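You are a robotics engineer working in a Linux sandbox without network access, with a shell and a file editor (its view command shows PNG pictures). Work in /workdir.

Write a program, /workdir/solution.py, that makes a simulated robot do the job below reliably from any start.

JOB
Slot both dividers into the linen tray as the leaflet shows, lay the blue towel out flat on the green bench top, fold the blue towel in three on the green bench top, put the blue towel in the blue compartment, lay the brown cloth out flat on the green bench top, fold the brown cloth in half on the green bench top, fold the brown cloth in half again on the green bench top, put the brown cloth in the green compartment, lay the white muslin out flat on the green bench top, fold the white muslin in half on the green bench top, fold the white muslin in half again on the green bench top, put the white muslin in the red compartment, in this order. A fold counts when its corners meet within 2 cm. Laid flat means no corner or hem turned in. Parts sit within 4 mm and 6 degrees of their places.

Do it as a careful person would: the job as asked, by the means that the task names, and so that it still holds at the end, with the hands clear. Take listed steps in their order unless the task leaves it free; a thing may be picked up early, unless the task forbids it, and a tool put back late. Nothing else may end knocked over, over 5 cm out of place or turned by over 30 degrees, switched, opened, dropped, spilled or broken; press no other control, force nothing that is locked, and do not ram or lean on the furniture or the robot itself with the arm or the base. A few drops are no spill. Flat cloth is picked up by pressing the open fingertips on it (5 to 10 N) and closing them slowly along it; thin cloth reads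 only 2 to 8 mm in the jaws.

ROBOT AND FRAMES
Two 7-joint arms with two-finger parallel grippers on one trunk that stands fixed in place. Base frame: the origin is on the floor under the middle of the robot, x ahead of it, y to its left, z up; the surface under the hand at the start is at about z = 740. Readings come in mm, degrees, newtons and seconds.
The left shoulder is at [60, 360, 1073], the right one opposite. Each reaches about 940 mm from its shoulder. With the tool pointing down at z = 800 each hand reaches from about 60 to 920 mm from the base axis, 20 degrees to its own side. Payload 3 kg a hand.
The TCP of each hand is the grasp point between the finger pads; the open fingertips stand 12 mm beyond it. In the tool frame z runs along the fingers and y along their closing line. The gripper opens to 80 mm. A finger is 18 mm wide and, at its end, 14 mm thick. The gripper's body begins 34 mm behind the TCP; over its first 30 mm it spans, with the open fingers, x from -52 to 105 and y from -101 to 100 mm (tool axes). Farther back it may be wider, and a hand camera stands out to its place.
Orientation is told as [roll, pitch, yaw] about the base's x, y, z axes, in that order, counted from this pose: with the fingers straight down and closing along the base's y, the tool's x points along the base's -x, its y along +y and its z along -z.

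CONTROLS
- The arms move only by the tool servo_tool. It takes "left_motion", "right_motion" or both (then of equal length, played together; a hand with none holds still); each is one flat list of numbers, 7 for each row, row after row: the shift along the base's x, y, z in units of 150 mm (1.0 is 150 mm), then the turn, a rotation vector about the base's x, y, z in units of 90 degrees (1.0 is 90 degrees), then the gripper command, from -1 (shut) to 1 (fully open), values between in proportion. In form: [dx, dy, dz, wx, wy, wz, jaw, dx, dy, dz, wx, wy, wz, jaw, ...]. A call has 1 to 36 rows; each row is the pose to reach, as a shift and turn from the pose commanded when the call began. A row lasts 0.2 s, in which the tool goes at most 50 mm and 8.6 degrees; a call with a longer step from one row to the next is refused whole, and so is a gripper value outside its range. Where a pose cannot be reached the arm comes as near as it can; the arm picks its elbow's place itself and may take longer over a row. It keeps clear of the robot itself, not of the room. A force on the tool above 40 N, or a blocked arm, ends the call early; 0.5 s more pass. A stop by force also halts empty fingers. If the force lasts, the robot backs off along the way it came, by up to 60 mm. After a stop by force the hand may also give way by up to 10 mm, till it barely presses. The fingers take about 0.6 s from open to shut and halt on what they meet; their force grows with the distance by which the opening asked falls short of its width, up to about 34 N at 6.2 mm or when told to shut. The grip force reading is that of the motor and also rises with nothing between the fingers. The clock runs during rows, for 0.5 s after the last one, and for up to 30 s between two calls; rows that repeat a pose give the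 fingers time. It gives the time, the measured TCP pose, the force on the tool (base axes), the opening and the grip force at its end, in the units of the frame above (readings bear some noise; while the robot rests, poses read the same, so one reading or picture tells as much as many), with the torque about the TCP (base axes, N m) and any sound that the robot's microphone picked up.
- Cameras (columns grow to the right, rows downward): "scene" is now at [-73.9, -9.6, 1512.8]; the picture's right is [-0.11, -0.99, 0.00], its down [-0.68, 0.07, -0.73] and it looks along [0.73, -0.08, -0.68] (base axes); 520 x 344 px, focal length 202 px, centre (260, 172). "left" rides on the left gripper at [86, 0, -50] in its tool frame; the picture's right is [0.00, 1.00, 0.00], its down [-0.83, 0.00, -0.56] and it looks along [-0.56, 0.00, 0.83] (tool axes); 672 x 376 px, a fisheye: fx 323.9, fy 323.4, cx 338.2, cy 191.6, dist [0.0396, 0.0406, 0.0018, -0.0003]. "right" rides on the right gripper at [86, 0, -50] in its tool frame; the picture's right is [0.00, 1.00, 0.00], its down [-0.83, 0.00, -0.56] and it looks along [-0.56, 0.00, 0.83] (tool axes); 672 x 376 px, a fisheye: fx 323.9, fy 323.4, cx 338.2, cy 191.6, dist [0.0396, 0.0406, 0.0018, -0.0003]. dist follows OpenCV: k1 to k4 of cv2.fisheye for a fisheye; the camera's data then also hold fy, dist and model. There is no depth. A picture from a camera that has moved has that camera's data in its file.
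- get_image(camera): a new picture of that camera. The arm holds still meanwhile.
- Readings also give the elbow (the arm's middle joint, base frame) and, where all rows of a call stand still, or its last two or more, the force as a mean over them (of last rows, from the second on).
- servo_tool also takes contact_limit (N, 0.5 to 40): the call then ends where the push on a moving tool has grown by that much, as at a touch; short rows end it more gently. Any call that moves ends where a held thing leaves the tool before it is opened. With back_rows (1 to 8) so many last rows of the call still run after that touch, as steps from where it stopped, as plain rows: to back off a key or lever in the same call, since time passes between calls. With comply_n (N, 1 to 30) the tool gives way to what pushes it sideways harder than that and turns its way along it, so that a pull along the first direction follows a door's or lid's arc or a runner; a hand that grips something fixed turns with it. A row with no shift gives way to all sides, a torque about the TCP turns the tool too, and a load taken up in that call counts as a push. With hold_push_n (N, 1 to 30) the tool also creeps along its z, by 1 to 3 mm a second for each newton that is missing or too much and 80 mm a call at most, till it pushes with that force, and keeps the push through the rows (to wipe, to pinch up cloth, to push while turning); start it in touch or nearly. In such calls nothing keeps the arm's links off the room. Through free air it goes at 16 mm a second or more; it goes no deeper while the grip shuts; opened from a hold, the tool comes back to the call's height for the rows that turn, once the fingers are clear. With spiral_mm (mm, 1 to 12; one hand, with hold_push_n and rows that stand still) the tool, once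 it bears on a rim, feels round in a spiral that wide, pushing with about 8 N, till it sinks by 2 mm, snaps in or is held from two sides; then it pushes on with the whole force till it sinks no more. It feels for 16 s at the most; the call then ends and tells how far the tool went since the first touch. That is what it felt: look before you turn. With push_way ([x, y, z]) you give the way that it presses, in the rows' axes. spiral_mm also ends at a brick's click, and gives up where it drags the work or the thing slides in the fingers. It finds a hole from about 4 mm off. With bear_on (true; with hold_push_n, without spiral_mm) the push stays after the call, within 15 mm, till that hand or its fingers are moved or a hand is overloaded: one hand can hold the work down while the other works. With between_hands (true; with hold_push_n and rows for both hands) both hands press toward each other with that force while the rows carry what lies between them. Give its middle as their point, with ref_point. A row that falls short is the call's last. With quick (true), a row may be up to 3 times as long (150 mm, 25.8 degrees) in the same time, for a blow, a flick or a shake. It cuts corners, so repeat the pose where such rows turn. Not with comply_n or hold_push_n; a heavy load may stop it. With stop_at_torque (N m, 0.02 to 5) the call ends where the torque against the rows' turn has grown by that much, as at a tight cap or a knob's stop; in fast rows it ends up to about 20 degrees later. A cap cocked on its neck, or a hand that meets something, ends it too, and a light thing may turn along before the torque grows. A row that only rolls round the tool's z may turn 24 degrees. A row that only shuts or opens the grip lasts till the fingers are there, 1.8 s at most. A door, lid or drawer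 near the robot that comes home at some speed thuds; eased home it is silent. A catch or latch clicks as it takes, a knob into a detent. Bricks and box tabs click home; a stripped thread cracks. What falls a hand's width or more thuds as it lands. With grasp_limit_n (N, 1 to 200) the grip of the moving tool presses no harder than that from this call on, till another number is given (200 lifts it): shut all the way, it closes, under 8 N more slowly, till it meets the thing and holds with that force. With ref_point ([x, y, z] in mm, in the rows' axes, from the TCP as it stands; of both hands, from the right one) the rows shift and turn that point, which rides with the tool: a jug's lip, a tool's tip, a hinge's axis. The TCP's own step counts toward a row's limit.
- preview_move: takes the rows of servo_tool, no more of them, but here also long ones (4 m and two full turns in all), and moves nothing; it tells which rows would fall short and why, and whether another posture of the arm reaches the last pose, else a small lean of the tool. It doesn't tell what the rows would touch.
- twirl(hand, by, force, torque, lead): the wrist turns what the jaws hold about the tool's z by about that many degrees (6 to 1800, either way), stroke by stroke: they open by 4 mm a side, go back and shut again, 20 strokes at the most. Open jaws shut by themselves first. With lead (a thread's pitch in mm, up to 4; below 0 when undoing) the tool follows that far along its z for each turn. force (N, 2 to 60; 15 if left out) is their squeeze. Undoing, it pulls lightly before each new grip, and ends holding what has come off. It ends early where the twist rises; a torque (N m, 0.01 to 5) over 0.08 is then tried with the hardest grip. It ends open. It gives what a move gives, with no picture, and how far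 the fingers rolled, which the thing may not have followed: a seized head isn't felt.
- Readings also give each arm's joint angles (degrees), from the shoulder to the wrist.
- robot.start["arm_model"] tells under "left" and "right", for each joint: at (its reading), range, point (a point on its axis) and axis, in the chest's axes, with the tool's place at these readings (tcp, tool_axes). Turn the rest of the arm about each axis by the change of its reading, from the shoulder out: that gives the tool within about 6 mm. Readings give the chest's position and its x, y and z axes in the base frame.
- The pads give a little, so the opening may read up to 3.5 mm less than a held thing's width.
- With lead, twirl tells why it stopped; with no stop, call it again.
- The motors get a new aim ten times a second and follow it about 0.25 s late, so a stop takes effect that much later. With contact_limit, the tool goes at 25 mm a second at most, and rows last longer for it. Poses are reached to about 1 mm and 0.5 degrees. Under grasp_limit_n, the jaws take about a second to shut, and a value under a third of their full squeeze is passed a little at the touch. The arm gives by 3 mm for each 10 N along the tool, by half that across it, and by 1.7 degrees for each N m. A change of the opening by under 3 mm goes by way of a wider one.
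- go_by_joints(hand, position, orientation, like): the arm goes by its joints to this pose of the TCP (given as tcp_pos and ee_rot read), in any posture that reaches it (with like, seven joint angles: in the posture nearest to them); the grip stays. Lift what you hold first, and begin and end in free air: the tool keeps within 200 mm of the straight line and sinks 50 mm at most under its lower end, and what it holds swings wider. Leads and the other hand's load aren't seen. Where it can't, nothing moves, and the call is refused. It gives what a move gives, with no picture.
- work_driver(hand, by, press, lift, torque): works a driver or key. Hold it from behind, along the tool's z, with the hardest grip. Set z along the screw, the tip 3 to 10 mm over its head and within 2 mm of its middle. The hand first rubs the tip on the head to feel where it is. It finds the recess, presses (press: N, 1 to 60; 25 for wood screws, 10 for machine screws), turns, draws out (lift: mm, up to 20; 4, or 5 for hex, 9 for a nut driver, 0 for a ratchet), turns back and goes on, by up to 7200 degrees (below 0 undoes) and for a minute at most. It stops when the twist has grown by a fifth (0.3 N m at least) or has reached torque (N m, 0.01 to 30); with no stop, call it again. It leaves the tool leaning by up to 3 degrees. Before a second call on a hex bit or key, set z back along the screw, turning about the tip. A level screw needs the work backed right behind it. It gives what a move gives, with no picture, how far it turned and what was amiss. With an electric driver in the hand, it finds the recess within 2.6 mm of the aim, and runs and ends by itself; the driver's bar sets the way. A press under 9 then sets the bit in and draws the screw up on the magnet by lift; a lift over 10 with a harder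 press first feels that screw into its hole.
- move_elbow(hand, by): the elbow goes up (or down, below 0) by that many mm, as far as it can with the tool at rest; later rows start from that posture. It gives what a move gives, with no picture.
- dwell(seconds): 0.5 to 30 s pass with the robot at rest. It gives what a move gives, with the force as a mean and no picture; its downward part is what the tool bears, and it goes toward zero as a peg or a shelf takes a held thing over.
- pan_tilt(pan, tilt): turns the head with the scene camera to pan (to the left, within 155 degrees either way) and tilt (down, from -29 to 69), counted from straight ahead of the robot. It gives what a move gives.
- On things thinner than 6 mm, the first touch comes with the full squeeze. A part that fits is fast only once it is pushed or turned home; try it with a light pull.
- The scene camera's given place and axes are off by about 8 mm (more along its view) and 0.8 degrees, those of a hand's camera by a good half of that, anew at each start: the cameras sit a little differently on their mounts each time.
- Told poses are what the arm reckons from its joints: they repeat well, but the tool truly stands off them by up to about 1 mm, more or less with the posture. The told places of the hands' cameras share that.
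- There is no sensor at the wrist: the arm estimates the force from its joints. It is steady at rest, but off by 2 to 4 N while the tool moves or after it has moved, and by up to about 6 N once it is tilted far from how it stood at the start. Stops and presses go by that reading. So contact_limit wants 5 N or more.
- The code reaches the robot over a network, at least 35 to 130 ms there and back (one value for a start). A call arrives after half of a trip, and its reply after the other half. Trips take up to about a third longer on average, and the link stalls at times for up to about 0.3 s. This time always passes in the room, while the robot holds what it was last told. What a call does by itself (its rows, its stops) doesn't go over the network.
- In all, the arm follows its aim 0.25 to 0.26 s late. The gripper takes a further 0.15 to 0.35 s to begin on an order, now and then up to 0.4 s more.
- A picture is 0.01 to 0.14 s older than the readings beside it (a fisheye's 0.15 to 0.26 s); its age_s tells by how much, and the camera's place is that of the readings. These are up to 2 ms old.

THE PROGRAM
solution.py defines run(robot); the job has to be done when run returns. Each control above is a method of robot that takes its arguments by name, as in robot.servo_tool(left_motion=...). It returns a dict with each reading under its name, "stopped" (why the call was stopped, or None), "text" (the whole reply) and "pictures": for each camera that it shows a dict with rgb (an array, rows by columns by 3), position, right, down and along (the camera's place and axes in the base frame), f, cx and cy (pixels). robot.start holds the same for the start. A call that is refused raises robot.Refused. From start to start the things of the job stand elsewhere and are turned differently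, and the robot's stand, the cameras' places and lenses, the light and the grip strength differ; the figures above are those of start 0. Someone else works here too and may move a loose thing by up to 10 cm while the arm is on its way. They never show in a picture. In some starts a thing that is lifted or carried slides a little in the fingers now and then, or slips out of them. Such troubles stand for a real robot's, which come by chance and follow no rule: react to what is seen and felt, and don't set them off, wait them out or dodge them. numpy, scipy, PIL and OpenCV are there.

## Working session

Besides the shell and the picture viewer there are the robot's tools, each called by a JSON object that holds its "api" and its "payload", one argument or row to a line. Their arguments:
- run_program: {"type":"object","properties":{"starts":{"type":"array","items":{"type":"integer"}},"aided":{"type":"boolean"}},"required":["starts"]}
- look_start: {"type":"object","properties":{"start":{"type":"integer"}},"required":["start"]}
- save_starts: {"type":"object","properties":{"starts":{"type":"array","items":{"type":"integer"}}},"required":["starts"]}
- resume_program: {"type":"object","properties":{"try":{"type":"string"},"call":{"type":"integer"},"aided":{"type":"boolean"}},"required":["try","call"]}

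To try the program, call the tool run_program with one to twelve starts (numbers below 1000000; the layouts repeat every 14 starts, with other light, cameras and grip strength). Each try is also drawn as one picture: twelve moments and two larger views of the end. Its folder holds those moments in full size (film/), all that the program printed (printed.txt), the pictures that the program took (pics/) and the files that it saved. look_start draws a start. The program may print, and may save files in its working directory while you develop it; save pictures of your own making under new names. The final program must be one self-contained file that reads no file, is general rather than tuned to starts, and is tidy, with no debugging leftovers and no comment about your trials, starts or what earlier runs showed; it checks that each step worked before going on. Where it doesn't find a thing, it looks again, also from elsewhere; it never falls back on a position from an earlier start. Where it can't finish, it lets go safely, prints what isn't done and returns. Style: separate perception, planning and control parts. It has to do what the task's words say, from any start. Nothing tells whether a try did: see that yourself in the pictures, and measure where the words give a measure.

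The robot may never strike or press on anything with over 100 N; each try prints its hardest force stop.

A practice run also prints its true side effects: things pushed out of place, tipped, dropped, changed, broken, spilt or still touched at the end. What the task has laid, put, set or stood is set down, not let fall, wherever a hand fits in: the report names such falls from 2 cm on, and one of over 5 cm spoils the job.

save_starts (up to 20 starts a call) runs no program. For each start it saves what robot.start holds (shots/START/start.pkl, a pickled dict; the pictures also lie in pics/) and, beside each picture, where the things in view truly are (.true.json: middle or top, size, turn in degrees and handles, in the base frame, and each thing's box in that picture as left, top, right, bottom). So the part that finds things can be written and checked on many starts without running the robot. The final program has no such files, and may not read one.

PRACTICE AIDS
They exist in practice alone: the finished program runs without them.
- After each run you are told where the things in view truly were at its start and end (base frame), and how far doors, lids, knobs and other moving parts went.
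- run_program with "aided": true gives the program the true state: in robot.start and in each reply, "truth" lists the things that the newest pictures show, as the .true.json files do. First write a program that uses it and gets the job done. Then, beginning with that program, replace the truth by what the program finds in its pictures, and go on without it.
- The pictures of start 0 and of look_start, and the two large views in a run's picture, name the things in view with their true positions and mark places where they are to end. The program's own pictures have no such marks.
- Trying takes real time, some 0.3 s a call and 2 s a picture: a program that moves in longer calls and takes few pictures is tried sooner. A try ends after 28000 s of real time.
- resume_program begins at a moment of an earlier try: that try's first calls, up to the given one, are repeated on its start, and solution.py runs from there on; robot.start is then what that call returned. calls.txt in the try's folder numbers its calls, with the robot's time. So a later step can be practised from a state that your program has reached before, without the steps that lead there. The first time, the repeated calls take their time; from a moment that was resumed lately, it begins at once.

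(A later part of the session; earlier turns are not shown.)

```bash
cd /workdir; cat dev/p5b_cloth.py
```

```text
class ClothOnBench:
    """A cloth on the bench top: how it was last seen, and the ways to move it about as it lies."""

    def __init__(self, place, cloth):
        self.place, self.cloth = place, cloth
        self.arms, self.hands = place.arms, Handling(place.arms)
        self.middle_y = float(np.clip(place.tray.origin[1] + TRAY_HALF + 310, -70, 0))
        self.edge_x = edge_x(place.bench, self.middle_y)
        self.sight_x = self.edge_x + BENCH_RIM + sight_limit(cloth.colour) + 4
        self.outline, self.neighbours = None, {}

    @property
    def share(self):
        """How much of the cloth lies open."""
        return self.outline.area / np.prod(self.cloth.size)

    @property
    def at_edge(self):
        """Whether some of the cloth may hang over the bench's edge."""
        return np.sum(self.outline.rim[:, 0] < self.sight_x) > 20

    def is_free(self, xy):
        """Whether a pinch here would catch no other cloth."""
        return all(np.linalg.norm(other.rim - xy, axis=1).min() > 50 for other in self.neighbours.values())

    def lies_in_work_place(self, outline, margin=0.0):
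        return outline.rim[:, 1].min() < self.middle_y + 160 + margin

    @property
    def is_crowded(self):
        """Whether a cloth whose turn is yet to come lies in the work place."""
        return any(self.lies_in_work_place(outline) for cloth, outline in self.neighbours.items()
                   if cloth in cloths_after(self.cloth))

    def look(self):
        """Find the cloth's outline, from right above it if it lies off to one side."""
        place = self.place
        for aside in (0, 200, -150):
            y = self.middle_y + aside
            for _ in range(2):
                views = list(place.eyes.views_from(overview_poses(y)).values())
                found = {cloth: find_cloth(views, cloth.colour, place.tray, place.bench) for cloth in CLOTHS}
                self.outline = found.pop(self.cloth)
                self.neighbours = {cloth: outline for cloth, outline in found.items() if outline}
                if self.outline is None or abs(self.outline.middle[1] - y) < 200:
                    break
                y = float(np.clip(self.outline.middle[1], -200, 250))
            if self.outline:
                q = Panel.fit(self.outline); log("LOOK", self.cloth.colour, "area %.2f" % self.share, q.middle, "yaw %.1f" % q.yaw, q.sides, "gaps", q.gaps, "wavy %.0f" % q.waviness, truth(self.cloth.name))  # DEV
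                return self.outline
        self.outline = None
        raise Setback("it is not to be seen on the bench")

    def shove(self, pivot, shift, turn=0.0):
        """Slide the cloth and turn it about a point, and look at it again. Gives the turn made."""
        outline, shift, step = self.outline, np.array(shift), np.clip(turn, -95.0, 95.0)
        plans = [(paired_paths, shift, step)] if abs(turn) >= 20 and self.share > 0.55 else []
        plans += [(shove_paths, shift, 0.0)] if plans and np.linalg.norm(shift) > 40 else []
        plans += [(shove_paths, shift, turn * (1.04 if abs(turn) > 20 else 1.0)), (shove_paths, shift, 0.0),
                  (shove_paths, np.array([-50.0, 0.0]), 0.0)]
        for plan, shift, turn in plans:
            paths = plan(outline, pivot, slide_frames(outline, pivot, shift, turn))
            if paths:
                log("shove", shift, round(turn), {h: p[0].xy for h, p in paths.items()})  # DEV
                self.hands.shove(paths, 6.0 if self.share > 0.8 else 11.0)
                self.look()
                return turn
        raise Setback("it lies out of reach")

    def set_aside(self):
        """If the cloth lies in the work place, take it to the bench's left end.

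        Drawn along by its leading part it stays fairly open. Failing that, it is carried.
        """
        margin, goal = 30.0, np.array([self.cloth.parking_x, self.place.bench.origin[1] - 80])
        for way, height in ((heading(80), 140.0), (np.zeros(2), 280.0), (heading(150), 280.0), (heading(80), 280.0)):
            if not self.lies_in_work_place(self.look(), margin):
                return
            spots = [self.outline.foothold(w) for w in (way, np.zeros(2), heading(135), heading(180), heading(45))]
            pinches = (best_pinch(pinch_options("left", xy, 0.0, 60.0, play=90), 0.0)
                       for xy in sorted(spots, key=lambda xy: not self.is_free(xy)))
            pinch, margin = next(filter(None, pinches), None), 0.0
            log("aside", goal, pinch and pinch.vector)  # DEV
            if pinch is None:
                self.shove(self.outline.middle, np.array([700.0, self.middle_y + 40]) - self.outline.middle)
                continue
            self.hands.pinch({"left": pinch}, self.outline.middle, 14.0)
            self.arms.go({"left": parking_path(self.arms.pose["left"], goal, height)}, STEADY)
            self.hands.release(["left"], 60.0)
        if self.lies_in_work_place(self.look()):
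            raise Setback(f"the {self.cloth.name} still lies in the work place")

    def drag(self, move):
        self.hands.pinch({move.hand: move.pinch}, self.outline.middle)
        self.draw_out(move.hand, np.array([0.0, SIDE[move.hand]]), np.hypot(*self.cloth.size) - 55)

    def draw_out(self, hand, way, drop):
        """Hang up what one hand has pinched, and draw it out across the work place."""
        arms, end = self.arms, np.array([700.0, self.middle_y - 20]) + way * (drop / 2 - 10)
        yaw = jaw_yaw(hand, end, 0.0, arms.pose[hand].yaw)
        lay = together(laying_path({hand: Pose(at_height(end, BENCH_Z + 30), yaw, opening=0.0)}, way, drop, -10.0))
        raised = reaching(hand, arms.pose[hand].but(lean=(0.0, 0.0)).at_z(BENCH_Z + 0.7 * drop))
        arms.go({hand: [arms.pose[hand].shifted(up=45), raised, lay[hand][0]]}, settle=2)
        arms.go({hand: lay[hand][1:]}, STEADY)
        self.hands.release([hand], 40.0, 15 * way)

    def is_clear_of_tray(self):
        try:
            return np.abs(self.place.tray.local(self.look().rim)).max(axis=1).min() > TRAY_HALF + 12
        except Setback:
            return False

    def fetch(self):
        """If the cloth has ended up in or on the tray, bring it back to the work place."""
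        place = self.place
        if self.is_clear_of_tray():
            return
        spots = heap_spots(place.look_into_tray((-20.0, 40.0)), self.cloth, place.tray, place.bench)
        log("fetch", spots, truth(self.cloth.name))  # DEV
        for spot in spots[:5]:
            pinch = tray_pinch(spot, place.tray)
            if pinch and self.hands.try_pinch("right", pinch, 45.0):
                self.draw_out("right", np.array([0.0, 1.0]), self.cloth.size[1])
                break
        self.look()


class Spreading:
    """Lays a cloth out flat.

    The hands take the two tips that are most likely the ends of a hem, hang the cloth up by them
    and lay it down again. A hem that is still turned in is then ironed over the bench's edge.
    That is repeated till the cloth's outline is the whole rectangle.
    """
    PATIENCE_S = 2400.0

    def __init__(self, item):
        self.item, self.cloth, self.arms, self.hands = item, item.cloth, item.arms, item.hands
        self.tried, self.shares, self.ironed = [], [], []
        self.shoves = self.draws = self.lays = 0
        self.is_smoothed = False

    @property
    def ease(self):
        """The mm by which the tests are eased as creases add up."""
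        return min(self.lays, 8) / 2

    def run(self):
        """Gives the flat cloth's panel."""
        while self.arms.clock < self.PATIENCE_S:
            if self.item.is_crowded:
                raise Setback("another cloth lies in the work place")
            panel = Panel.fit(self.item.outline)
            if self.is_smoothed and self.is_whole(panel) and panel.gaps.max() < 12 + self.ease:
                log("FLAT", self.lays, truth(self.cloth.name))  # DEV
                self.item.place.report(f"The {self.cloth.name} lies flat.")
                return panel
            try:
                self.improve(panel)
            except Setback as setback:
                log("SETBACK", setback)  # DEV
                self.arms.let_go()
                self.item.look()
        raise GiveUp("it does not come flat")

    def is_whole(self, panel):
        return (self.item.share > 0.945 - self.ease / 250 and panel.lacks(self.cloth.size).max() < 14 + self.ease
                and panel.waviness < 14 + self.ease)

    def improve(self, panel):
        item, doubtful = self.item, self.doubtful_hem(panel)
        if item.at_edge and self.draws < 2:
            return self.draw_in(panel)
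        if self.is_whole(panel) and not self.is_smoothed:
            log("ACT stroke", truth(self.cloth.name))  # DEV
            self.is_smoothed = True
            for pair in ([0, 1], [3, 2]):
                self.hands.smooth(panel.corners[pair], panel.middle, 5.0)
            return item.look()
        self.is_smoothed = False
        if doubtful:
            return self.iron(doubtful)
        move = self.choose_move()
        if isinstance(move, Shove):
            return self.offer(move)
        taken = [move.tip] if isinstance(move, Drag) else move.tips.values()
        self.tried.append([tip.xy for tip in taken])
        self.shares = [] if isinstance(move, Drag) else self.shares + [item.share]
        self.ironed, self.shoves, self.draws = [], 0, 0
        if isinstance(move, Drag):
            item.drag(move)
            self.tried = []
        else:
            self.spread(move)
        return item.look()

    def is_ironed(self, panel):
        """Whether the panel's front hem has been over the bench's edge since the last pinch."""
        return any(abs(wrap(panel.yaw - yaw)) < 45 for yaw in self.ironed)

    def doubtful_hem(self, panel):
        """For a nearly open cloth, the panel whose front is the next hem to iron; else None."""
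        if panel.waviness > np.interp(self.item.share, (0.7, 0.76, 0.84, 0.92), (0, 24, 24, 56)):
            return None
        hems = [hem for hem in map(panel.rolled, range(4))
                if hem.front_doubt(self.cloth.size) > 14 + self.ease and not self.is_ironed(hem)]
        return max(hems, key=lambda hem: hem.front_doubt(self.cloth.size) - abs(hem.yaw) / 12, default=None)

    def shove(self, shift, turn):
        """Shove the cloth, and carry along what is known of its tips and hems. Gives the turn made."""
        item, before = self.item, self.item.outline.middle
        turn = item.shove(before, shift, turn)
        self.tried = [Frame(item.outline.middle, turn).world(np.array(places) - before) for places in self.tried]
        self.ironed = [yaw + turn for yaw in self.ironed]
        return turn

    def offer(self, move):
        """Make the shove that brings a pair of tips before the hands."""
        nearest = self.item.outline.rim[:, 0].min() + move.shift[0]
        self.shoves += 1
        self.draws = 2 if self.shove(move.shift, move.turn) == 0 and nearest < self.item.sight_x else 1

    def inward_shift(self):
        """The shift after which the whole cloth, opened to its depth, would lie on the bench."""
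        item = self.item
        near, far = item.outline.rim[:, 0].min(), item.outline.rim[:, 0].max()
        depth = min(side for side in self.cloth.size if side > min(far - near - 12, self.cloth.size[0] - 1))
        return np.array([min(item.edge_x + 45 + depth, BACK_LIMIT) - far, 0.0])

    def draw_in(self, panel):
        """Bring the cloth's front back from the bench's edge; an open cloth is ironed on the way."""
        self.draws += 1
        if self.item.share > 0.7 and abs(panel.yaw) < 20 and not self.is_ironed(panel):
            return self.iron(panel)
        room = BACK_LIMIT - self.item.outline.rim[:, 0].max()
        if room > 8:
            self.shove(np.array([min(max(self.inward_shift()[0], 40.0), room), 0.0]), 0.0)

    def iron(self, hem):
        """Turn the cloth till this panel's front faces the robot, and slide that over the bench's edge."""
        item, doubt, yaw = self.item, hem.front_doubt(self.cloth.size), hem.yaw
        log("ACT iron", round(yaw), "doubt", round(doubt))  # DEV
        self.ironed.append(yaw)
        for _ in range(4):
            if abs(yaw) > 20:
                turn = self.shove(np.array([705.0, item.middle_y]) - item.outline.middle, -yaw)
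                yaw = Panel.fit(item.outline).facing(yaw + turn).yaw
        outline = item.outline
        near, depth = outline.rim[:, 0].min(), np.ptp(outline.rim[:, 0])
        overhang = min(max(doubt + 55, 80.0), 0.42 * depth) if not item.at_edge else 65.0
        aside = np.array([0.0, item.middle_y - outline.middle[1]])
        paths = ironing_paths(outline, aside + [item.edge_x - overhang - near, 0.0], aside + self.inward_shift(), -yaw)
        if paths:
            self.hands.shove(paths, 6.0)
            self.tried = [np.array(places) + aside + self.inward_shift() for places in self.tried]
            item.look()
        else: log("no ironing path")  # DEV

    def choose_move(self):
        """The best move that the arms can make; a drag fetches a far cloth and loosens a stuck one."""
        item, outline = self.item, self.item.outline
        tips = [tip for tip in outline.tips()
                if tip.angle < 145 and tip.xy[0] > item.sight_x + 1 and item.is_free(tip.xy)]
        moves = spreading_moves(outline, tips, self.cloth, self.tried, item.middle_y)
        stuck = len(self.shares) >= 3 and max(self.shares[-2:]) < 0.6
        if item.share < 0.6 and (stuck or dist(outline.middle, (700, item.middle_y)) > 230):
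            moves.sort(key=lambda move: not isinstance(move[1], Drag))
        log("tips", [(t.xy.astype(int).tolist(), round(t.angle), round(100 * t.chance), label(self.cloth, t)) for t in tips])  # DEV
        for worth, move in moves:
            if isinstance(move, HemGrip):
                over = {hand: pose.shifted(up=120) for hand, pose in move.pinches.items()}
                steps, _ = levelling_path(move.pinches, item.middle_y)
                if not self.arms.can_follow(together([over, move.pinches] + steps[1::2])):
                    continue
            if self.shoves < 2 or not isinstance(move, Shove):
                log("ACT", round(worth, 2), ("turn", round(move.turn), move.shift) if isinstance(move, Shove) else ("drag", label(self.cloth, move.tip)) if isinstance(move, Drag) else ("pair", [label(self.cloth, t) for t in move.tips.values()], move.side))  # DEV
                return move
        return Shove(np.array([715.0, item.middle_y]) - outline.middle, 60.0)

    def spread(self, grip):
        """Pinch two tips and pull them taut; if that may be a hem, hang the cloth up by it."""
        arms, item, length = self.arms, self.item, self.cloth.size[0]
        self.hands.pinch(grip.pinches, item.outline.middle)
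        steps, span = levelling_path(dict(arms.pose), item.middle_y)
        arms.go(together(steps), settle=1)
        diagonal = np.hypot(*self.cloth.size)
        span = span.but(gap=self.hands.stretch(span, diagonal - 40))
        log("taut", round(span.gap), [arms.width(h) for h in HANDS], truth(self.cloth.name))  # DEV
        if span.gap > (length + diagonal) / 2 - 55:
            arms.go(together([span.at(*span.middle[:2], 24).poses()]), GENTLE)
        else:
            self.hang_and_lay(span, grip.side)
        self.tried = [[arms.pose[hand].xy + [0.0, 15 * SIDE[hand]] for hand in HANDS]]
        self.hands.release(HANDS, 40.0)

    def hang_and_lay(self, span, side):
        """Lay the cloth with the same face up: drawn away over the bench's edge, or toward the robot.

        The less of it was open, the farther from the edge the hands let go of it.
        """
        arms, item, (length, width) = self.arms, self.item, self.cloth.size
        hem = min((length, width), key=lambda side: abs(span.gap + 42 - side))
        by_hem = abs(span.gap + 42 - hem) < 24
        drop = (length + width - hem if by_hem else width) - 45
        if side > 0:
            end = min(item.edge_x + drop + (70 if by_hem else 100), 885.0)
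            run_up, self.ironed = end - drop - (item.edge_x - 25), [0.0]
        else:
            end = max(min(item.edge_x + 30 + min(300 * (1 - item.share), 100), 900 - drop), item.edge_x + 7)
            run_up = np.clip(910 - end - drop, 20.0, 60.0)
        log("lay", by_hem, side, round(end))  # DEV
        ends = level_span((end, item.middle_y), 30, span.gap).upright()
        start, *lay = laying_path(ends, np.array([side, 0.0]), drop, run_up, 25.0)
        high = span.at(680, item.middle_y, max(drop + 65, length - 30))
        arms.go(together([span.toward(high, 0.5).poses(), high.poses(), start]), settle=3)
        arms.go(together(lay), STEADY)
        self.lays += 1


class Folding:
    """Folds a flat cloth and puts it in its compartment.

    A pinch would crease it. So its front is brought to the bench's edge and taken there.
    `panel` is the cloth with the hem that is to be taken next as its front, and `ease` the mm
    by which the test of a fold is eased.
    """
    PULL = 60.0

    def __init__(self, item, panel, ease):
        self.item, self.cloth, self.arms, self.hands = item, item.cloth, item.arms, item.hands
        self.ease = ease
        self.place, self.layers, self.thickness = item.place, 1, 0.0
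        self.panel = panel.lengthwise(0.0) if np.ptp(self.cloth.size) > 0 else panel
        self.size = np.array(self.cloth.size)

    def run(self):
        for share, allowance in self.cloth.folds:
            self.place.persist(partial(self.lay_over, share, allowance), 3, self.recover)
            self.check_fold(share)
            self.place.report(f"The {self.cloth.name} is folded to {self.layers} layers.")
        self.place.persist(self.stow, 3, self.recover)
        self.place.report(f"The {self.cloth.name} lies in its compartment.")

    def recover(self):
        """After a setback, a step can be tried again if the cloth still lies as it did."""
        self.item.look()
        self.see_panel()
        if np.abs(self.panel.size - self.size).max() > 20 or self.panel.gaps[2:].max() > 20:
            raise Setback("it has come out of shape")

    def see_panel(self, turned=0.0):
        """Take the panel from the newest outline. A hidden front is where the depth puts it."""
        seen = Panel.fit(self.item.outline).facing(self.panel.yaw + turned)
        hidden = seen.corners[:, 0].min() < self.item.sight_x and seen.size[0] > self.size[0] - 70
        self.panel = seen.completed(self.size[0] - 3) if hidden else seen

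    def bring_to_edge(self, bite):
        """Slide and turn the cloth till its front lies along the bench's edge."""
        item = self.item
        for _ in range(7):
            panel = self.panel
            turn, off = wrap(self.place.bench.yaw - panel.yaw), panel.corners[:2, 0] - item.edge_x
            shift = np.array([item.edge_x + 24 - bite + panel.size[0] / 2, max(item.middle_y, -35.0)]) - panel.middle
            log("edge", off, "turn %.1f" % turn, shift)  # DEV
            if off.min() > -12 and off.max() < 39 - bite and abs(turn) < 4 and abs(shift[1]) < 45:
                return
            if abs(turn) > 20 and item.share > 0.55:
                shift[0] = max(shift[0], 690 - panel.middle[0])
            elif abs(turn) > 20:
                shift[0] += 0.5 * (np.linalg.norm(panel.size) - panel.size[0])
            self.see_panel(item.shove(panel.middle, shift, turn))
        raise Setback("its hem does not come to the bench's edge")

    def clamp(self, hands, inset, bite, toe=0.0, thinnest=0.6):
        """Take the front between the fingers, `inset` from its ends."""
        self.bring_to_edge(bite)
        left, right = self.panel.corners[:2]
        along = inset * unit(right - left)
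        spots = {"left": left + along, "right": right - along}
        if not self.hands.clamp({hand: clamp_path(hand, self.place.bench, spots[hand], self.layers, bite, toe)
                                 for hand in hands}, thinnest):
            raise Setback("the fingers missed its hem")
        scene(self.place, self.cloth.name, "clamped")  # DEV

    def lay_over(self, share, allowance):
        """Carry the front over that share of the cloth's depth.

        On the way the hands' cameras find the cloth's far edge. A curled corner ends short of it.
        """
        arms, (depth, width) = self.arms, self.size
        inset, toe = (17.0, 0.0) if width > 200 else (14.0, 14.0)
        self.clamp(HANDS, inset, FOLD_BITE, toe)
        self.thickness = min(2.7, *map(arms.width, HANDS))
        hem = {hand: arms.pose[hand].xy - [self.PULL, 0.0] for hand in HANDS}
        arms.go({hand: [hem_pose(hand, at_height(xy, BENCH_Z + 8), CLAMP_PITCH + 10, toe)]
                 for hand, xy in hem.items()}, SLOW)
        arms.go({hand: raising_path(hand, xy, share, depth, toe) for hand, xy in hem.items()}, GENTLE, 2)
        front = (hem["left"] + hem["right"]) / 2 + [FINGERTIP - FOLD_BITE, 0.0]
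        back = Frame(front, self.panel.yaw / 2).world([[depth, width / 2], [depth, -width / 2]])
        seen = find_back_corners([self.place.eyes.view(hand) for hand in HANDS], self.cloth.colour, back)
        log("back", back.mean(axis=0), None if seen is None else seen.round(1).tolist(), truth(self.cloth.name), self.panel.yaw)  # DEV
        back = back - [5.0, 0.0] if seen is None else seen
        back[:, 0] -= np.clip(0.7 * (self.panel.gaps[[3, 2]] - 6), 0.0, 7.0)
        goal = front + share * (back.mean(axis=0) - front) + [allowance, 0.0]
        half = dist(hem["left"], hem["right"]) / 2 * unit(back[0] - back[1])
        arms.go({hand: lowering_path(hand, goal + SIDE[hand] * half, toe) for hand in HANDS}, (20.0, 8.0))
        peek(arms, HANDS, "over"); scene(self.place, self.cloth.name, "overT")  # DEV
        self.hands.release(HANDS, 44.0)
        scene(self.place, self.cloth.name, "released")  # DEV
        across = unit(half)
        self.hands.smooth([goal + side * width / 2 * across for side in (1, -1)],
                          goal + width / 2 * left_of(across), 7.0 + self.layers)

    def check_fold(self, share):
        """See that the fold is neat. After a fold in half, the right side becomes the front."""
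        panel = Panel.fit(self.item.look()).facing(self.panel.yaw)
        flaw = fold_flaw(self.item.outline, panel, self.size * [1 - share / 2, 1])
        log("FOLDED", share, "flaw %.1f" % flaw, self.size, panel.sides, panel.gaps, foldgap(self.cloth))  # DEV
        if flaw > self.ease + (3.0 if self.layers > 1 else 0.0):
            self.shake_out(panel.corners[0])
            raise Setback("the fold is not neat")
        self.panel = panel.rolled(-1) if share == 1 else panel
        self.size = self.size[::-1] * [1, 0.5] if share == 1 else self.size * [1 - share / 2, 1]
        self.layers = self.layers + 1 if self.cloth.folds is IN_THREE else 2 * self.layers

    def shake_out(self, corner):
        """Hang the cloth up by the end of its crease, so that it falls open."""
        move = Drag.plan(min(self.item.outline.tips(), key=lambda tip: dist(tip.xy, corner)))
        if move:
            self.item.drag(move)

    def stow(self):
        """Hang the folded cloth up by its open side, and lay it in its compartment.

        A single layer at the bottom would be dragged under, so such a cloth is turned over.
        """
        place, arms, (length, width) = self.place, self.arms, self.size
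        turn_over = self.layers % 2 == 1
        inset, thinnest = (width / 2, 0.6) if turn_over else (55.0, self.thickness + 0.45)
        place.look_into_tray(self.cloth.place)
        self.clamp(["right"], inset, STOW_BITE, thinnest=thinnest)
        lift, carry, lay = stowing_paths(arms.pose["right"].xy, length, width / 2 - inset, place.tray, self.cloth, turn_over)
        arms.go({"right": lift}, GENTLE)
        arms.go({"right": carry}, STEADY, settle=3)
        scene(self.place, self.cloth.name, "hanging")  # DEV
        arms.go({"right": lay}, GENTLE)
        peek(arms, ["right"], "laid")  # DEV
        held = arms.width("right") > thinnest - 0.2
        self.hands.release(["right"], 60.0, (-3.0, 0.0))
        view = place.look_into_tray(self.cloth.place)
        log("STOWED", truth(self.cloth.name), place.tray.world(self.cloth.place), foldgap(self.cloth))  # DEV
        if not (held and lies_neatly(view, self.cloth, self.size, place.tray, place.bench)):
            raise Setback("it does not lie neatly in its compartment")


def put_away(place, cloth):
    """Lay one cloth out flat, fold it and put it in its compartment. After a setback it begins anew."""
    item = ClothOnBench(place, cloth)
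    eases = iter((0.0, 1.5, 3.0, 5.0, 8.0) + (12.0,) * 3)

    def attempt():
        item.fetch()
        for other in cloths_after(cloth):
            if other not in item.neighbours or item.lies_in_work_place(item.neighbours[other], 30.0):
                ClothOnBench(place, other).set_aside()
                item.look()
        Folding(item, Spreading(item).run(), next(eases)).run()

    place.persist(attempt, 8)


def run(robot):
    place = Workplace(robot)
    steps = [("find the tray and the bench", partial(place.persist, place.survey, 3))]
    steps += [(f"slot in the {divider.name}", DividerWork(place, divider).run) for divider in DIVIDERS]
    steps += [(f"lay out, fold and put away the {cloth.name}", partial(put_away, place, cloth)) for cloth in CLOTHS]
    for done, (name, step) in enumerate(steps):
        try:
            step()
        except (Setback, GiveUp) as trouble:
            print(f"Could not {name}: {trouble}.")
            print("Not done:", "; ".join(name for name, _ in steps[done:]))
            break
    else:
        print("The dividers are in their slots, and the three cloths lie folded in their compartments.")
    place.arms.withdraw()
```

```bash
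cd /workdir; cat dev/p4a_arms.py dev/p4b_handling.py
```

```text
# ----------------------------------------------------------------------------------------------
# Control
# ----------------------------------------------------------------------------------------------

# Paces, as the most mm and degrees in one row
FAST, BRISK, STEADY, GENTLE = (90.0, 16.0), (46.0, 8.0), (35.0, 8.0), (24.0, 8.0)
SLOW, CREEP, FEED = (12.0, 5.4), (3.0, 1.2), (1.4, 1.0)
ROWS_PER_CALL = 36


class Setback(Exception):
    """A try at a step went wrong; the step may be tried again."""


class GiveUp(Exception):
    """A step cannot be done."""


class Arms:
    """Moves the hands, and keeps their poses and readings."""

    def __init__(self, robot):
        self.robot = robot
        self.pose = {hand: Pose(np.zeros(3), 70.0, opening=min(robot.start[f"{hand}_grip_width"],
                                                               FULLY_OPEN)) for hand in HANDS}
        self._read(robot.start, self.pose)

    def _read(self, reply, asked):
        self.readings = reply
        for hand, pose in {**self.pose, **asked}.items():
            turn = Rotation.from_euler("xyz", reply[f"{hand}_ee_rot"], degrees=True).as_matrix()
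            self.pose[hand] = Pose.from_axes(reply[f"{hand}_tcp_pos"], turn @ FINGERS_DOWN,
                                             pose.yaw, pose.opening)

    @property
    def clock(self):
        return self.readings["t"]

    def width(self, hand):
        return self.readings[f"{hand}_grip_width"]

    def squeeze(self, hand):
        return self.readings[f"{hand}_finger_force"]

    def _rows(self, paths, pace, settle):
        """The paths cut into rows: an array of rows by hands by pose vectors."""
        last, rows = np.array([self.pose[hand].vector for hand in paths]), []
        for poses in zip(*paths.values()):
            goal = np.array([pose.vector for pose in poses])
            last[:, 6] = goal[:, 6]
            change = goal - last
            shift = np.linalg.norm(change[:, :3], axis=1).max()
            turn = np.linalg.norm(change[:, 3:6], axis=1).max() * 1.02
            count = max(int(np.ceil(max(shift / pace[0], turn / pace[1]))), 1)
            rows += [last + change * (i + 1) / count for i in range(count)]
            last = goal
        return np.array(rows + [last] * settle)

    def _motion(self, hand, vectors):
        start, numbers = self.pose[hand], []
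        for pose in map(Pose.from_vector, vectors):
            turn = Rotation.from_matrix(pose.axes @ start.axes.T).as_rotvec(degrees=True)
            numbers += [*(pose.position - start.position) / 150, *turn / 90,
                        np.clip(2 * pose.opening / FULLY_OPEN - 1, -1, 1)]
        return [float(n) for n in numbers]

    def follow(self, paths, pace=BRISK, settle=0, **options):
        """Lead hands through their lists of poses together. Gives why they stopped, or None."""
        rows = self._rows(paths, pace, settle)
        if pace is FAST:
            options["quick"] = True
        while len(rows):
            turned = np.abs(rows[:, :, 3] - [self.pose[hand].yaw for hand in paths]).max(axis=1)
            count = min([ROWS_PER_CALL, len(rows), *np.flatnonzero(turned > 160)[:1] + 1])
            part, rows = rows[:count], rows[count:]
            motions = {f"{hand}_motion": self._motion(hand, part[:, i]) for i, hand in enumerate(paths)}
            try:
                reply = self.robot.servo_tool(**motions, **options)
            except self.robot.Refused as refusal:
                return f"a move was refused: {refusal}"
            self._read(reply, {hand: Pose.from_vector(part[-1, i]) for i, hand in enumerate(paths)})
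            if reply["stopped"]:
                return reply["stopped"]
            if len(rows) and any(dist(self.pose[hand].vector[:6], part[-1, i, :6]) > 15
                                 for i, hand in enumerate(paths)):
                return "a hand fell short on its way"
        return None

    def go(self, paths, pace=BRISK, settle=0):
        """Like follow, for moves that should meet nothing and arrive."""
        stopped = self.follow(paths, pace, settle)
        if stopped:
            raise Setback(stopped)
        for hand, path in paths.items():
            if dist(self.pose[hand].position, path[-1].position) > 12:
                raise Setback(f"the {hand} hand fell short")

    def can_follow(self, paths):
        rows = self._rows(paths, (400.0, 60.0), 0)[:ROWS_PER_CALL]
        motions = {f"{hand}_motion": self._motion(hand, rows[:, i]) for i, hand in enumerate(paths)}
        text = self.robot.preview_move(**motions)["text"]
        if "fall short" in text: log("preview", text[:200].replace("\n", " "))  # DEV
        return "fall short" not in text

    def set_openings(self, openings):
        """Work the fingers where the hands stand; `openings` gives each hand's successive widths."""
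        return self.follow({hand: [self.pose[hand].but(opening=w) for w in widths]
                            for hand, widths in openings.items()})

    def shut(self, hands):
        """Shut the fingers hard. Where they stall, easing off a little frees them."""
        self.set_openings({hand: [0.0] for hand in hands})
        for _ in range(2):
            weak = [hand for hand in hands if self.squeeze(hand) < 19 and self.width(hand) > 0.5]
            if weak:
                self.set_openings({hand: [self.width(hand) + 1.5, 0.0] for hand in weak})

    def travel(self, goals, height=BENCH_Z + 150):
        """Take empty hands to their goals, going no lower than `height` between them."""
        self.go(together(route(dict(self.pose), {**self.pose, **goals}, height)), FAST, settle=2)

    def let_go(self):
        """Open the hands where they are and raise them."""
        low = {hand: pose for hand, pose in self.pose.items() if pose.position[2] < BENCH_Z + 140}
        self.follow({hand: [pose.shifted(up=3).but(opening=max(pose.opening, 40.0))] * 2
                     for hand, pose in self.pose.items()})
        if low:
            self.follow({hand: [self.pose[hand].at_z(BENCH_Z + 150)] for hand in low})

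    def withdraw(self):
        """Let go, and take both hands clear of the bench."""
        self.let_go()
        goals = {hand: waiting_pose(hand) for hand in HANDS}
        self.follow(together(route(dict(self.pose), goals, BENCH_Z + 150)), FAST)


class Eyes:
    """Takes the hand cameras' pictures."""

    def __init__(self, robot, arms):
        self.robot, self.arms = robot, arms
        self.cameras = {hand: Camera() for hand in HANDS}

    def view(self, hand):
        picture = self.robot.get_image(camera=hand)["pictures"][hand]
        return View(picture, self.cameras[hand], self.arms.width(hand))

    def views_from(self, poses):
        self.arms.travel({hand: drawn_into_reach(hand, pose) for hand, pose in poses.items()})
        return {hand: self.view(hand) for hand in poses}


class Handling:
    """The hands' moves on cloth."""

    def __init__(self, arms):
        self.arms = arms

    def hover(self, poses):
        """Bring hands over their poses, and any other hand out of the way."""
        self.arms.travel({hand: poses[hand].shifted(up=65) if hand in poses else waiting_pose(hand)
                          for hand in HANDS}, BENCH_Z + 130)

    def press(self, poses, force, clear=5.0):
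        """From above, set the fingertips on the cloth."""
        arms = self.arms
        arms.follow({hand: [pose.shifted(up=clear)] for hand, pose in poses.items()}, GENTLE)
        arms.follow({hand: [arms.pose[hand]] for hand in poses}, settle=round(clear / 2), hold_push_n=force,
                    push_way=[0, 0, -1])

    def shove(self, paths, clear):
        """Slide a cloth under the fingertips."""
        arms, starts = self.arms, {hand: path[0] for hand, path in paths.items()}
        self.hover(starts)
        self.press(starts, 6.0, clear)
        arms.follow({hand: [pose.at_z(arms.pose[hand].position[2]) for pose in path[1:]]
                     for hand, path in paths.items()}, SLOW, settle=1, hold_push_n=6.0, push_way=[0, 0, -1])
        arms.go({hand: [drawn_into_reach(hand, arms.pose[hand].shifted(up=60))] for hand in paths})

    def pinch(self, poses, middle, clear=6.0):
        """Pinch the cloth up; a hand that catches nothing tries again, nearer the cloth's middle."""
        arms, empty = self.arms, dict(poses)
        self.hover(poses)
        for _ in range(3):
            self.press(empty, 7.0, clear)
            arms.shut(list(empty))
            log("pinch", {h: (arms.width(h), arms.pose[h].position, round(g.yaw), round(np.linalg.norm(g.lean))) for h, g in empty.items()})  # DEV
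            empty = {hand: pose.shifted(10 * unit(middle - pose.xy)).but(opening=min(pose.opening + 14, 76))
                     for hand, pose in empty.items() if arms.width(hand) < 0.8}
            if not empty:
                return
            arms.go({hand: [arms.pose[hand].shifted(up=25), pose.shifted(up=30)]
                     for hand, pose in empty.items()}, GENTLE, settle=2)
        raise Setback("the fingers did not catch it")

    def try_pinch(self, hand, pose, clear):
        """Pinch once, coming down slowly from that high. Gives whether the hand caught something."""
        arms = self.arms
        self.hover({hand: pose.shifted(up=clear)})
        arms.go({hand: [pose.shifted(up=clear)]}, GENTLE)
        arms.follow({hand: [pose.shifted(up=-2)]}, SLOW, contact_limit=6)
        self.press({hand: arms.pose[hand]}, 7.0)
        arms.shut([hand])
        caught = arms.width(hand) > 0.8
        if not caught:
            self.release([hand], pose.opening)
        return caught

    def release(self, hands, opening, away=(0.0, 0.0)):
        """Open the fingers, clear of the bench, and raise them."""
        arms = self.arms
        lowest = {hand: BENCH_Z + fingertip_depth(arms.pose[hand]) + 4 for hand in hands}
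        arms.follow({hand: [arms.pose[hand].at_z(max(arms.pose[hand].position[2], z)).but(opening=opening)]
                     for hand, z in lowest.items()})
        arms.go({hand: [drawn_into_reach(hand, arms.pose[hand].shifted(away, up=up)) for up in (16, 70)]
                 for hand in hands}, GENTLE)

    def stretch(self, span, most):
        """Part the hands till the cloth between them is taut. Gives the gap to carry it at."""
        self.arms.follow(together([span.but(gap=most).poses()]), SLOW, contact_limit=6)
        return Span.of(self.arms.pose).gap - 6

    def smooth(self, corners, middle, clear):
        """Stroke out to a left and a right corner just above the cloth, and press on them."""
        arms = self.arms
        for strokes in smoothing_strokes(corners, middle):
            self.hover({hand: start for hand, (start, _) in strokes.items()})
            arms.go({hand: [start.shifted(up=clear)] for hand, (start, _) in strokes.items()}, GENTLE)
            self.press({hand: end for hand, (_, end) in strokes.items()}, 7.0, clear)
            arms.go({hand: [arms.pose[hand].shifted(up=60)] for hand in strokes})

    def clamp(self, paths, thinnest):
        """Take a hem at the bench's edge between the fingers. Gives whether all hands hold enough."""
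        arms = self.arms
        starts = {hand: start for hand, (start, _) in paths.items()}
        above = {hand: start.shifted((-12.0, 20.0 * SIDE[hand]), up=90) for hand, start in starts.items()}
        arms.travel({hand: above.get(hand, waiting_pose(hand)) for hand in HANDS})
        arms.go({hand: [start.shifted((-3.0, 0.0), up=14), start] for hand, start in starts.items()}, GENTLE, 1)
        arms.follow({hand: [start.but(opening=0.0)] for hand, start in starts.items()}, settle=1, grasp_limit_n=10)
        arms.follow({hand: [end] for hand, (_, end) in paths.items()}, FEED)
        arms.follow({hand: [arms.pose[hand]] for hand in paths}, grasp_limit_n=200)
        arms.shut(list(paths))
        peek(arms, paths, "clamp")  # DEV
        if all(thinnest < arms.width(hand) < 16 for hand in paths):
            return True
        arms.set_openings({hand: [30.0] for hand in paths})
        arms.go({hand: [start.shifted((-25.0, 0.0), up=25), above[hand]] for hand, start in starts.items()})
        return False
```

```bash
cd /workdir; for s in 102 110; do echo == $s; head -3 runs/036_start$s/calls.txt; done; awk '$0 ~ /./' runs/036_start102/calls.txt | sed -n '555,625p' | cut -c1-150; ls runs/036_start102/pics | sed -n '150,260p' | tr '\n' ' '
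```

```text
== 102
1 1.7 s servo_tool
2 1.7 s get_image
3 1.8 s get_image
== 110
1 1.7 s servo_tool
2 1.9 s get_image
3 2.0 s get_image
555 947.4 s servo_tool
556 949.0 s servo_tool
557 950.0 s servo_tool
558 952.9 s servo_tool
559 953.0 s get_image
560 953.0 s get_image
561 955.9 s servo_tool
562 957.2 s servo_tool
563 959.1 s servo_tool
564 964.7 s servo_tool
565 965.7 s servo_tool
566 968.2 s servo_tool
567 968.2 s get_image
568 968.3 s get_image
569 971.0 s servo_tool
570 972.1 s servo_tool
571 974.1 s servo_tool
572 975.3 s servo_tool
573 976.2 s servo_tool
574 978.8 s servo_tool
575 978.8 s get_image
576 978.9 s get_image
577 983.9 s servo_tool
578 985.7 s servo_tool
579 987.4 s servo_tool
580 992.9 s servo_tool
581 994.2 s servo_tool
582 995.0 s servo_tool
583 996.7 s servo_tool
584 1000.3 s servo_tool
585 1000.6 s get_image
586 1000.7 s get_image
587 1002.5 s servo_tool
588 1004.3 s servo_tool
589 1005.8 s servo_tool
590 1008.8 s servo_tool
591 1009.9 s servo_tool
592 1010.9 s servo_tool
593 1012.4 s servo_tool
594 1013.5 s servo_tool
595 1016.7 s servo_tool
596 1017.9 s servo_tool
597 1019.0 s servo_tool
598 1020.6 s servo_tool
599 1021.5 s servo_tool
600 1024.5 s servo_tool
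601 1024.6 s get_image
602 1024.6 s get_image
603 1027.3 s servo_tool
604 1027.3 s get_image
605 1030.2 s servo_tool
606 1031.5 s servo_tool
607 1032.7 s servo_tool
608 1034.6 s servo_tool
609 1039.0 s servo_tool
610 1040.0 s servo_tool
611 1042.4 s servo_tool
612 1042.5 s get_image
613 1042.5 s get_image
614 1045.2 s servo_tool
615 1046.4 s servo_tool
616 1048.4 s servo_tool
617 1049.7 s servo_tool
618 1050.7 s servo_tool
619 1053.2 s servo_tool
620 1053.3 s get_image
621 1053.3 s get_image
622 1056.9 s servo_tool
623 1058.6 s servo_tool
624 1060.2 s servo_tool
625 1065.2 s servo_tool
335_right.png 342_left.json 342_left.png 343_right.json 343_right.png 366_left.json 366_left.png 367_right.json 367_right.png 375_left.json 375_left.png 376_right.json 376_right.png 385_left.json 385_left.png 386_right.json 386_right.png 402_left.json 402_left.png 403_right.json 403_right.png 411_left.json 411_left.png 412_right.json 412_right.png 419_left.json 419_left.png 420_right.json 420_right.png 429_left.json 429_left.png 430_right.json 430_right.png 446_left.json 446_left.png 447_right.json 447_right.png 449_right.json 449_right.png 458_left.json 458_left.png 459_right.json 459_right.png 466_left.json 466_left.png 467_right.json 467_right.png 482_right.json 482_right.png 484_left.json 484_left.png 485_right.json 485_right.png 487_left.json 487_left.png 488_right.json 488_right.png 498_left.json 498_left.png 499_right.json 499_right.png 514_left.json 514_left.png 515_right.json 515_right.png 529_left.json 529_left.png 530_right.json 530_right.png 537_left.json 537_left.png 538_right.json 538_right.png 545_left.json 545_left.png 546_right.json 546_right.png 569_left.json 569_left.png 570_right.json 570_right.png 577_left.json 577_left.png 578_right.json 578_right.png 586_left.json 586_left.png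 587_right.json 587_right.png 596_left.json 596_left.png 597_right.json 597_right.png 613_left.json 613_left.png 614_right.json 614_right.png 621_left.json 621_left.png 622_right.json 622_right.png 629_left.json 629_left.png 630_right.json 630_right.png 639_left.json 639_left.png 640_right.json 640_right.png 656_left.json 656_left.png 
```

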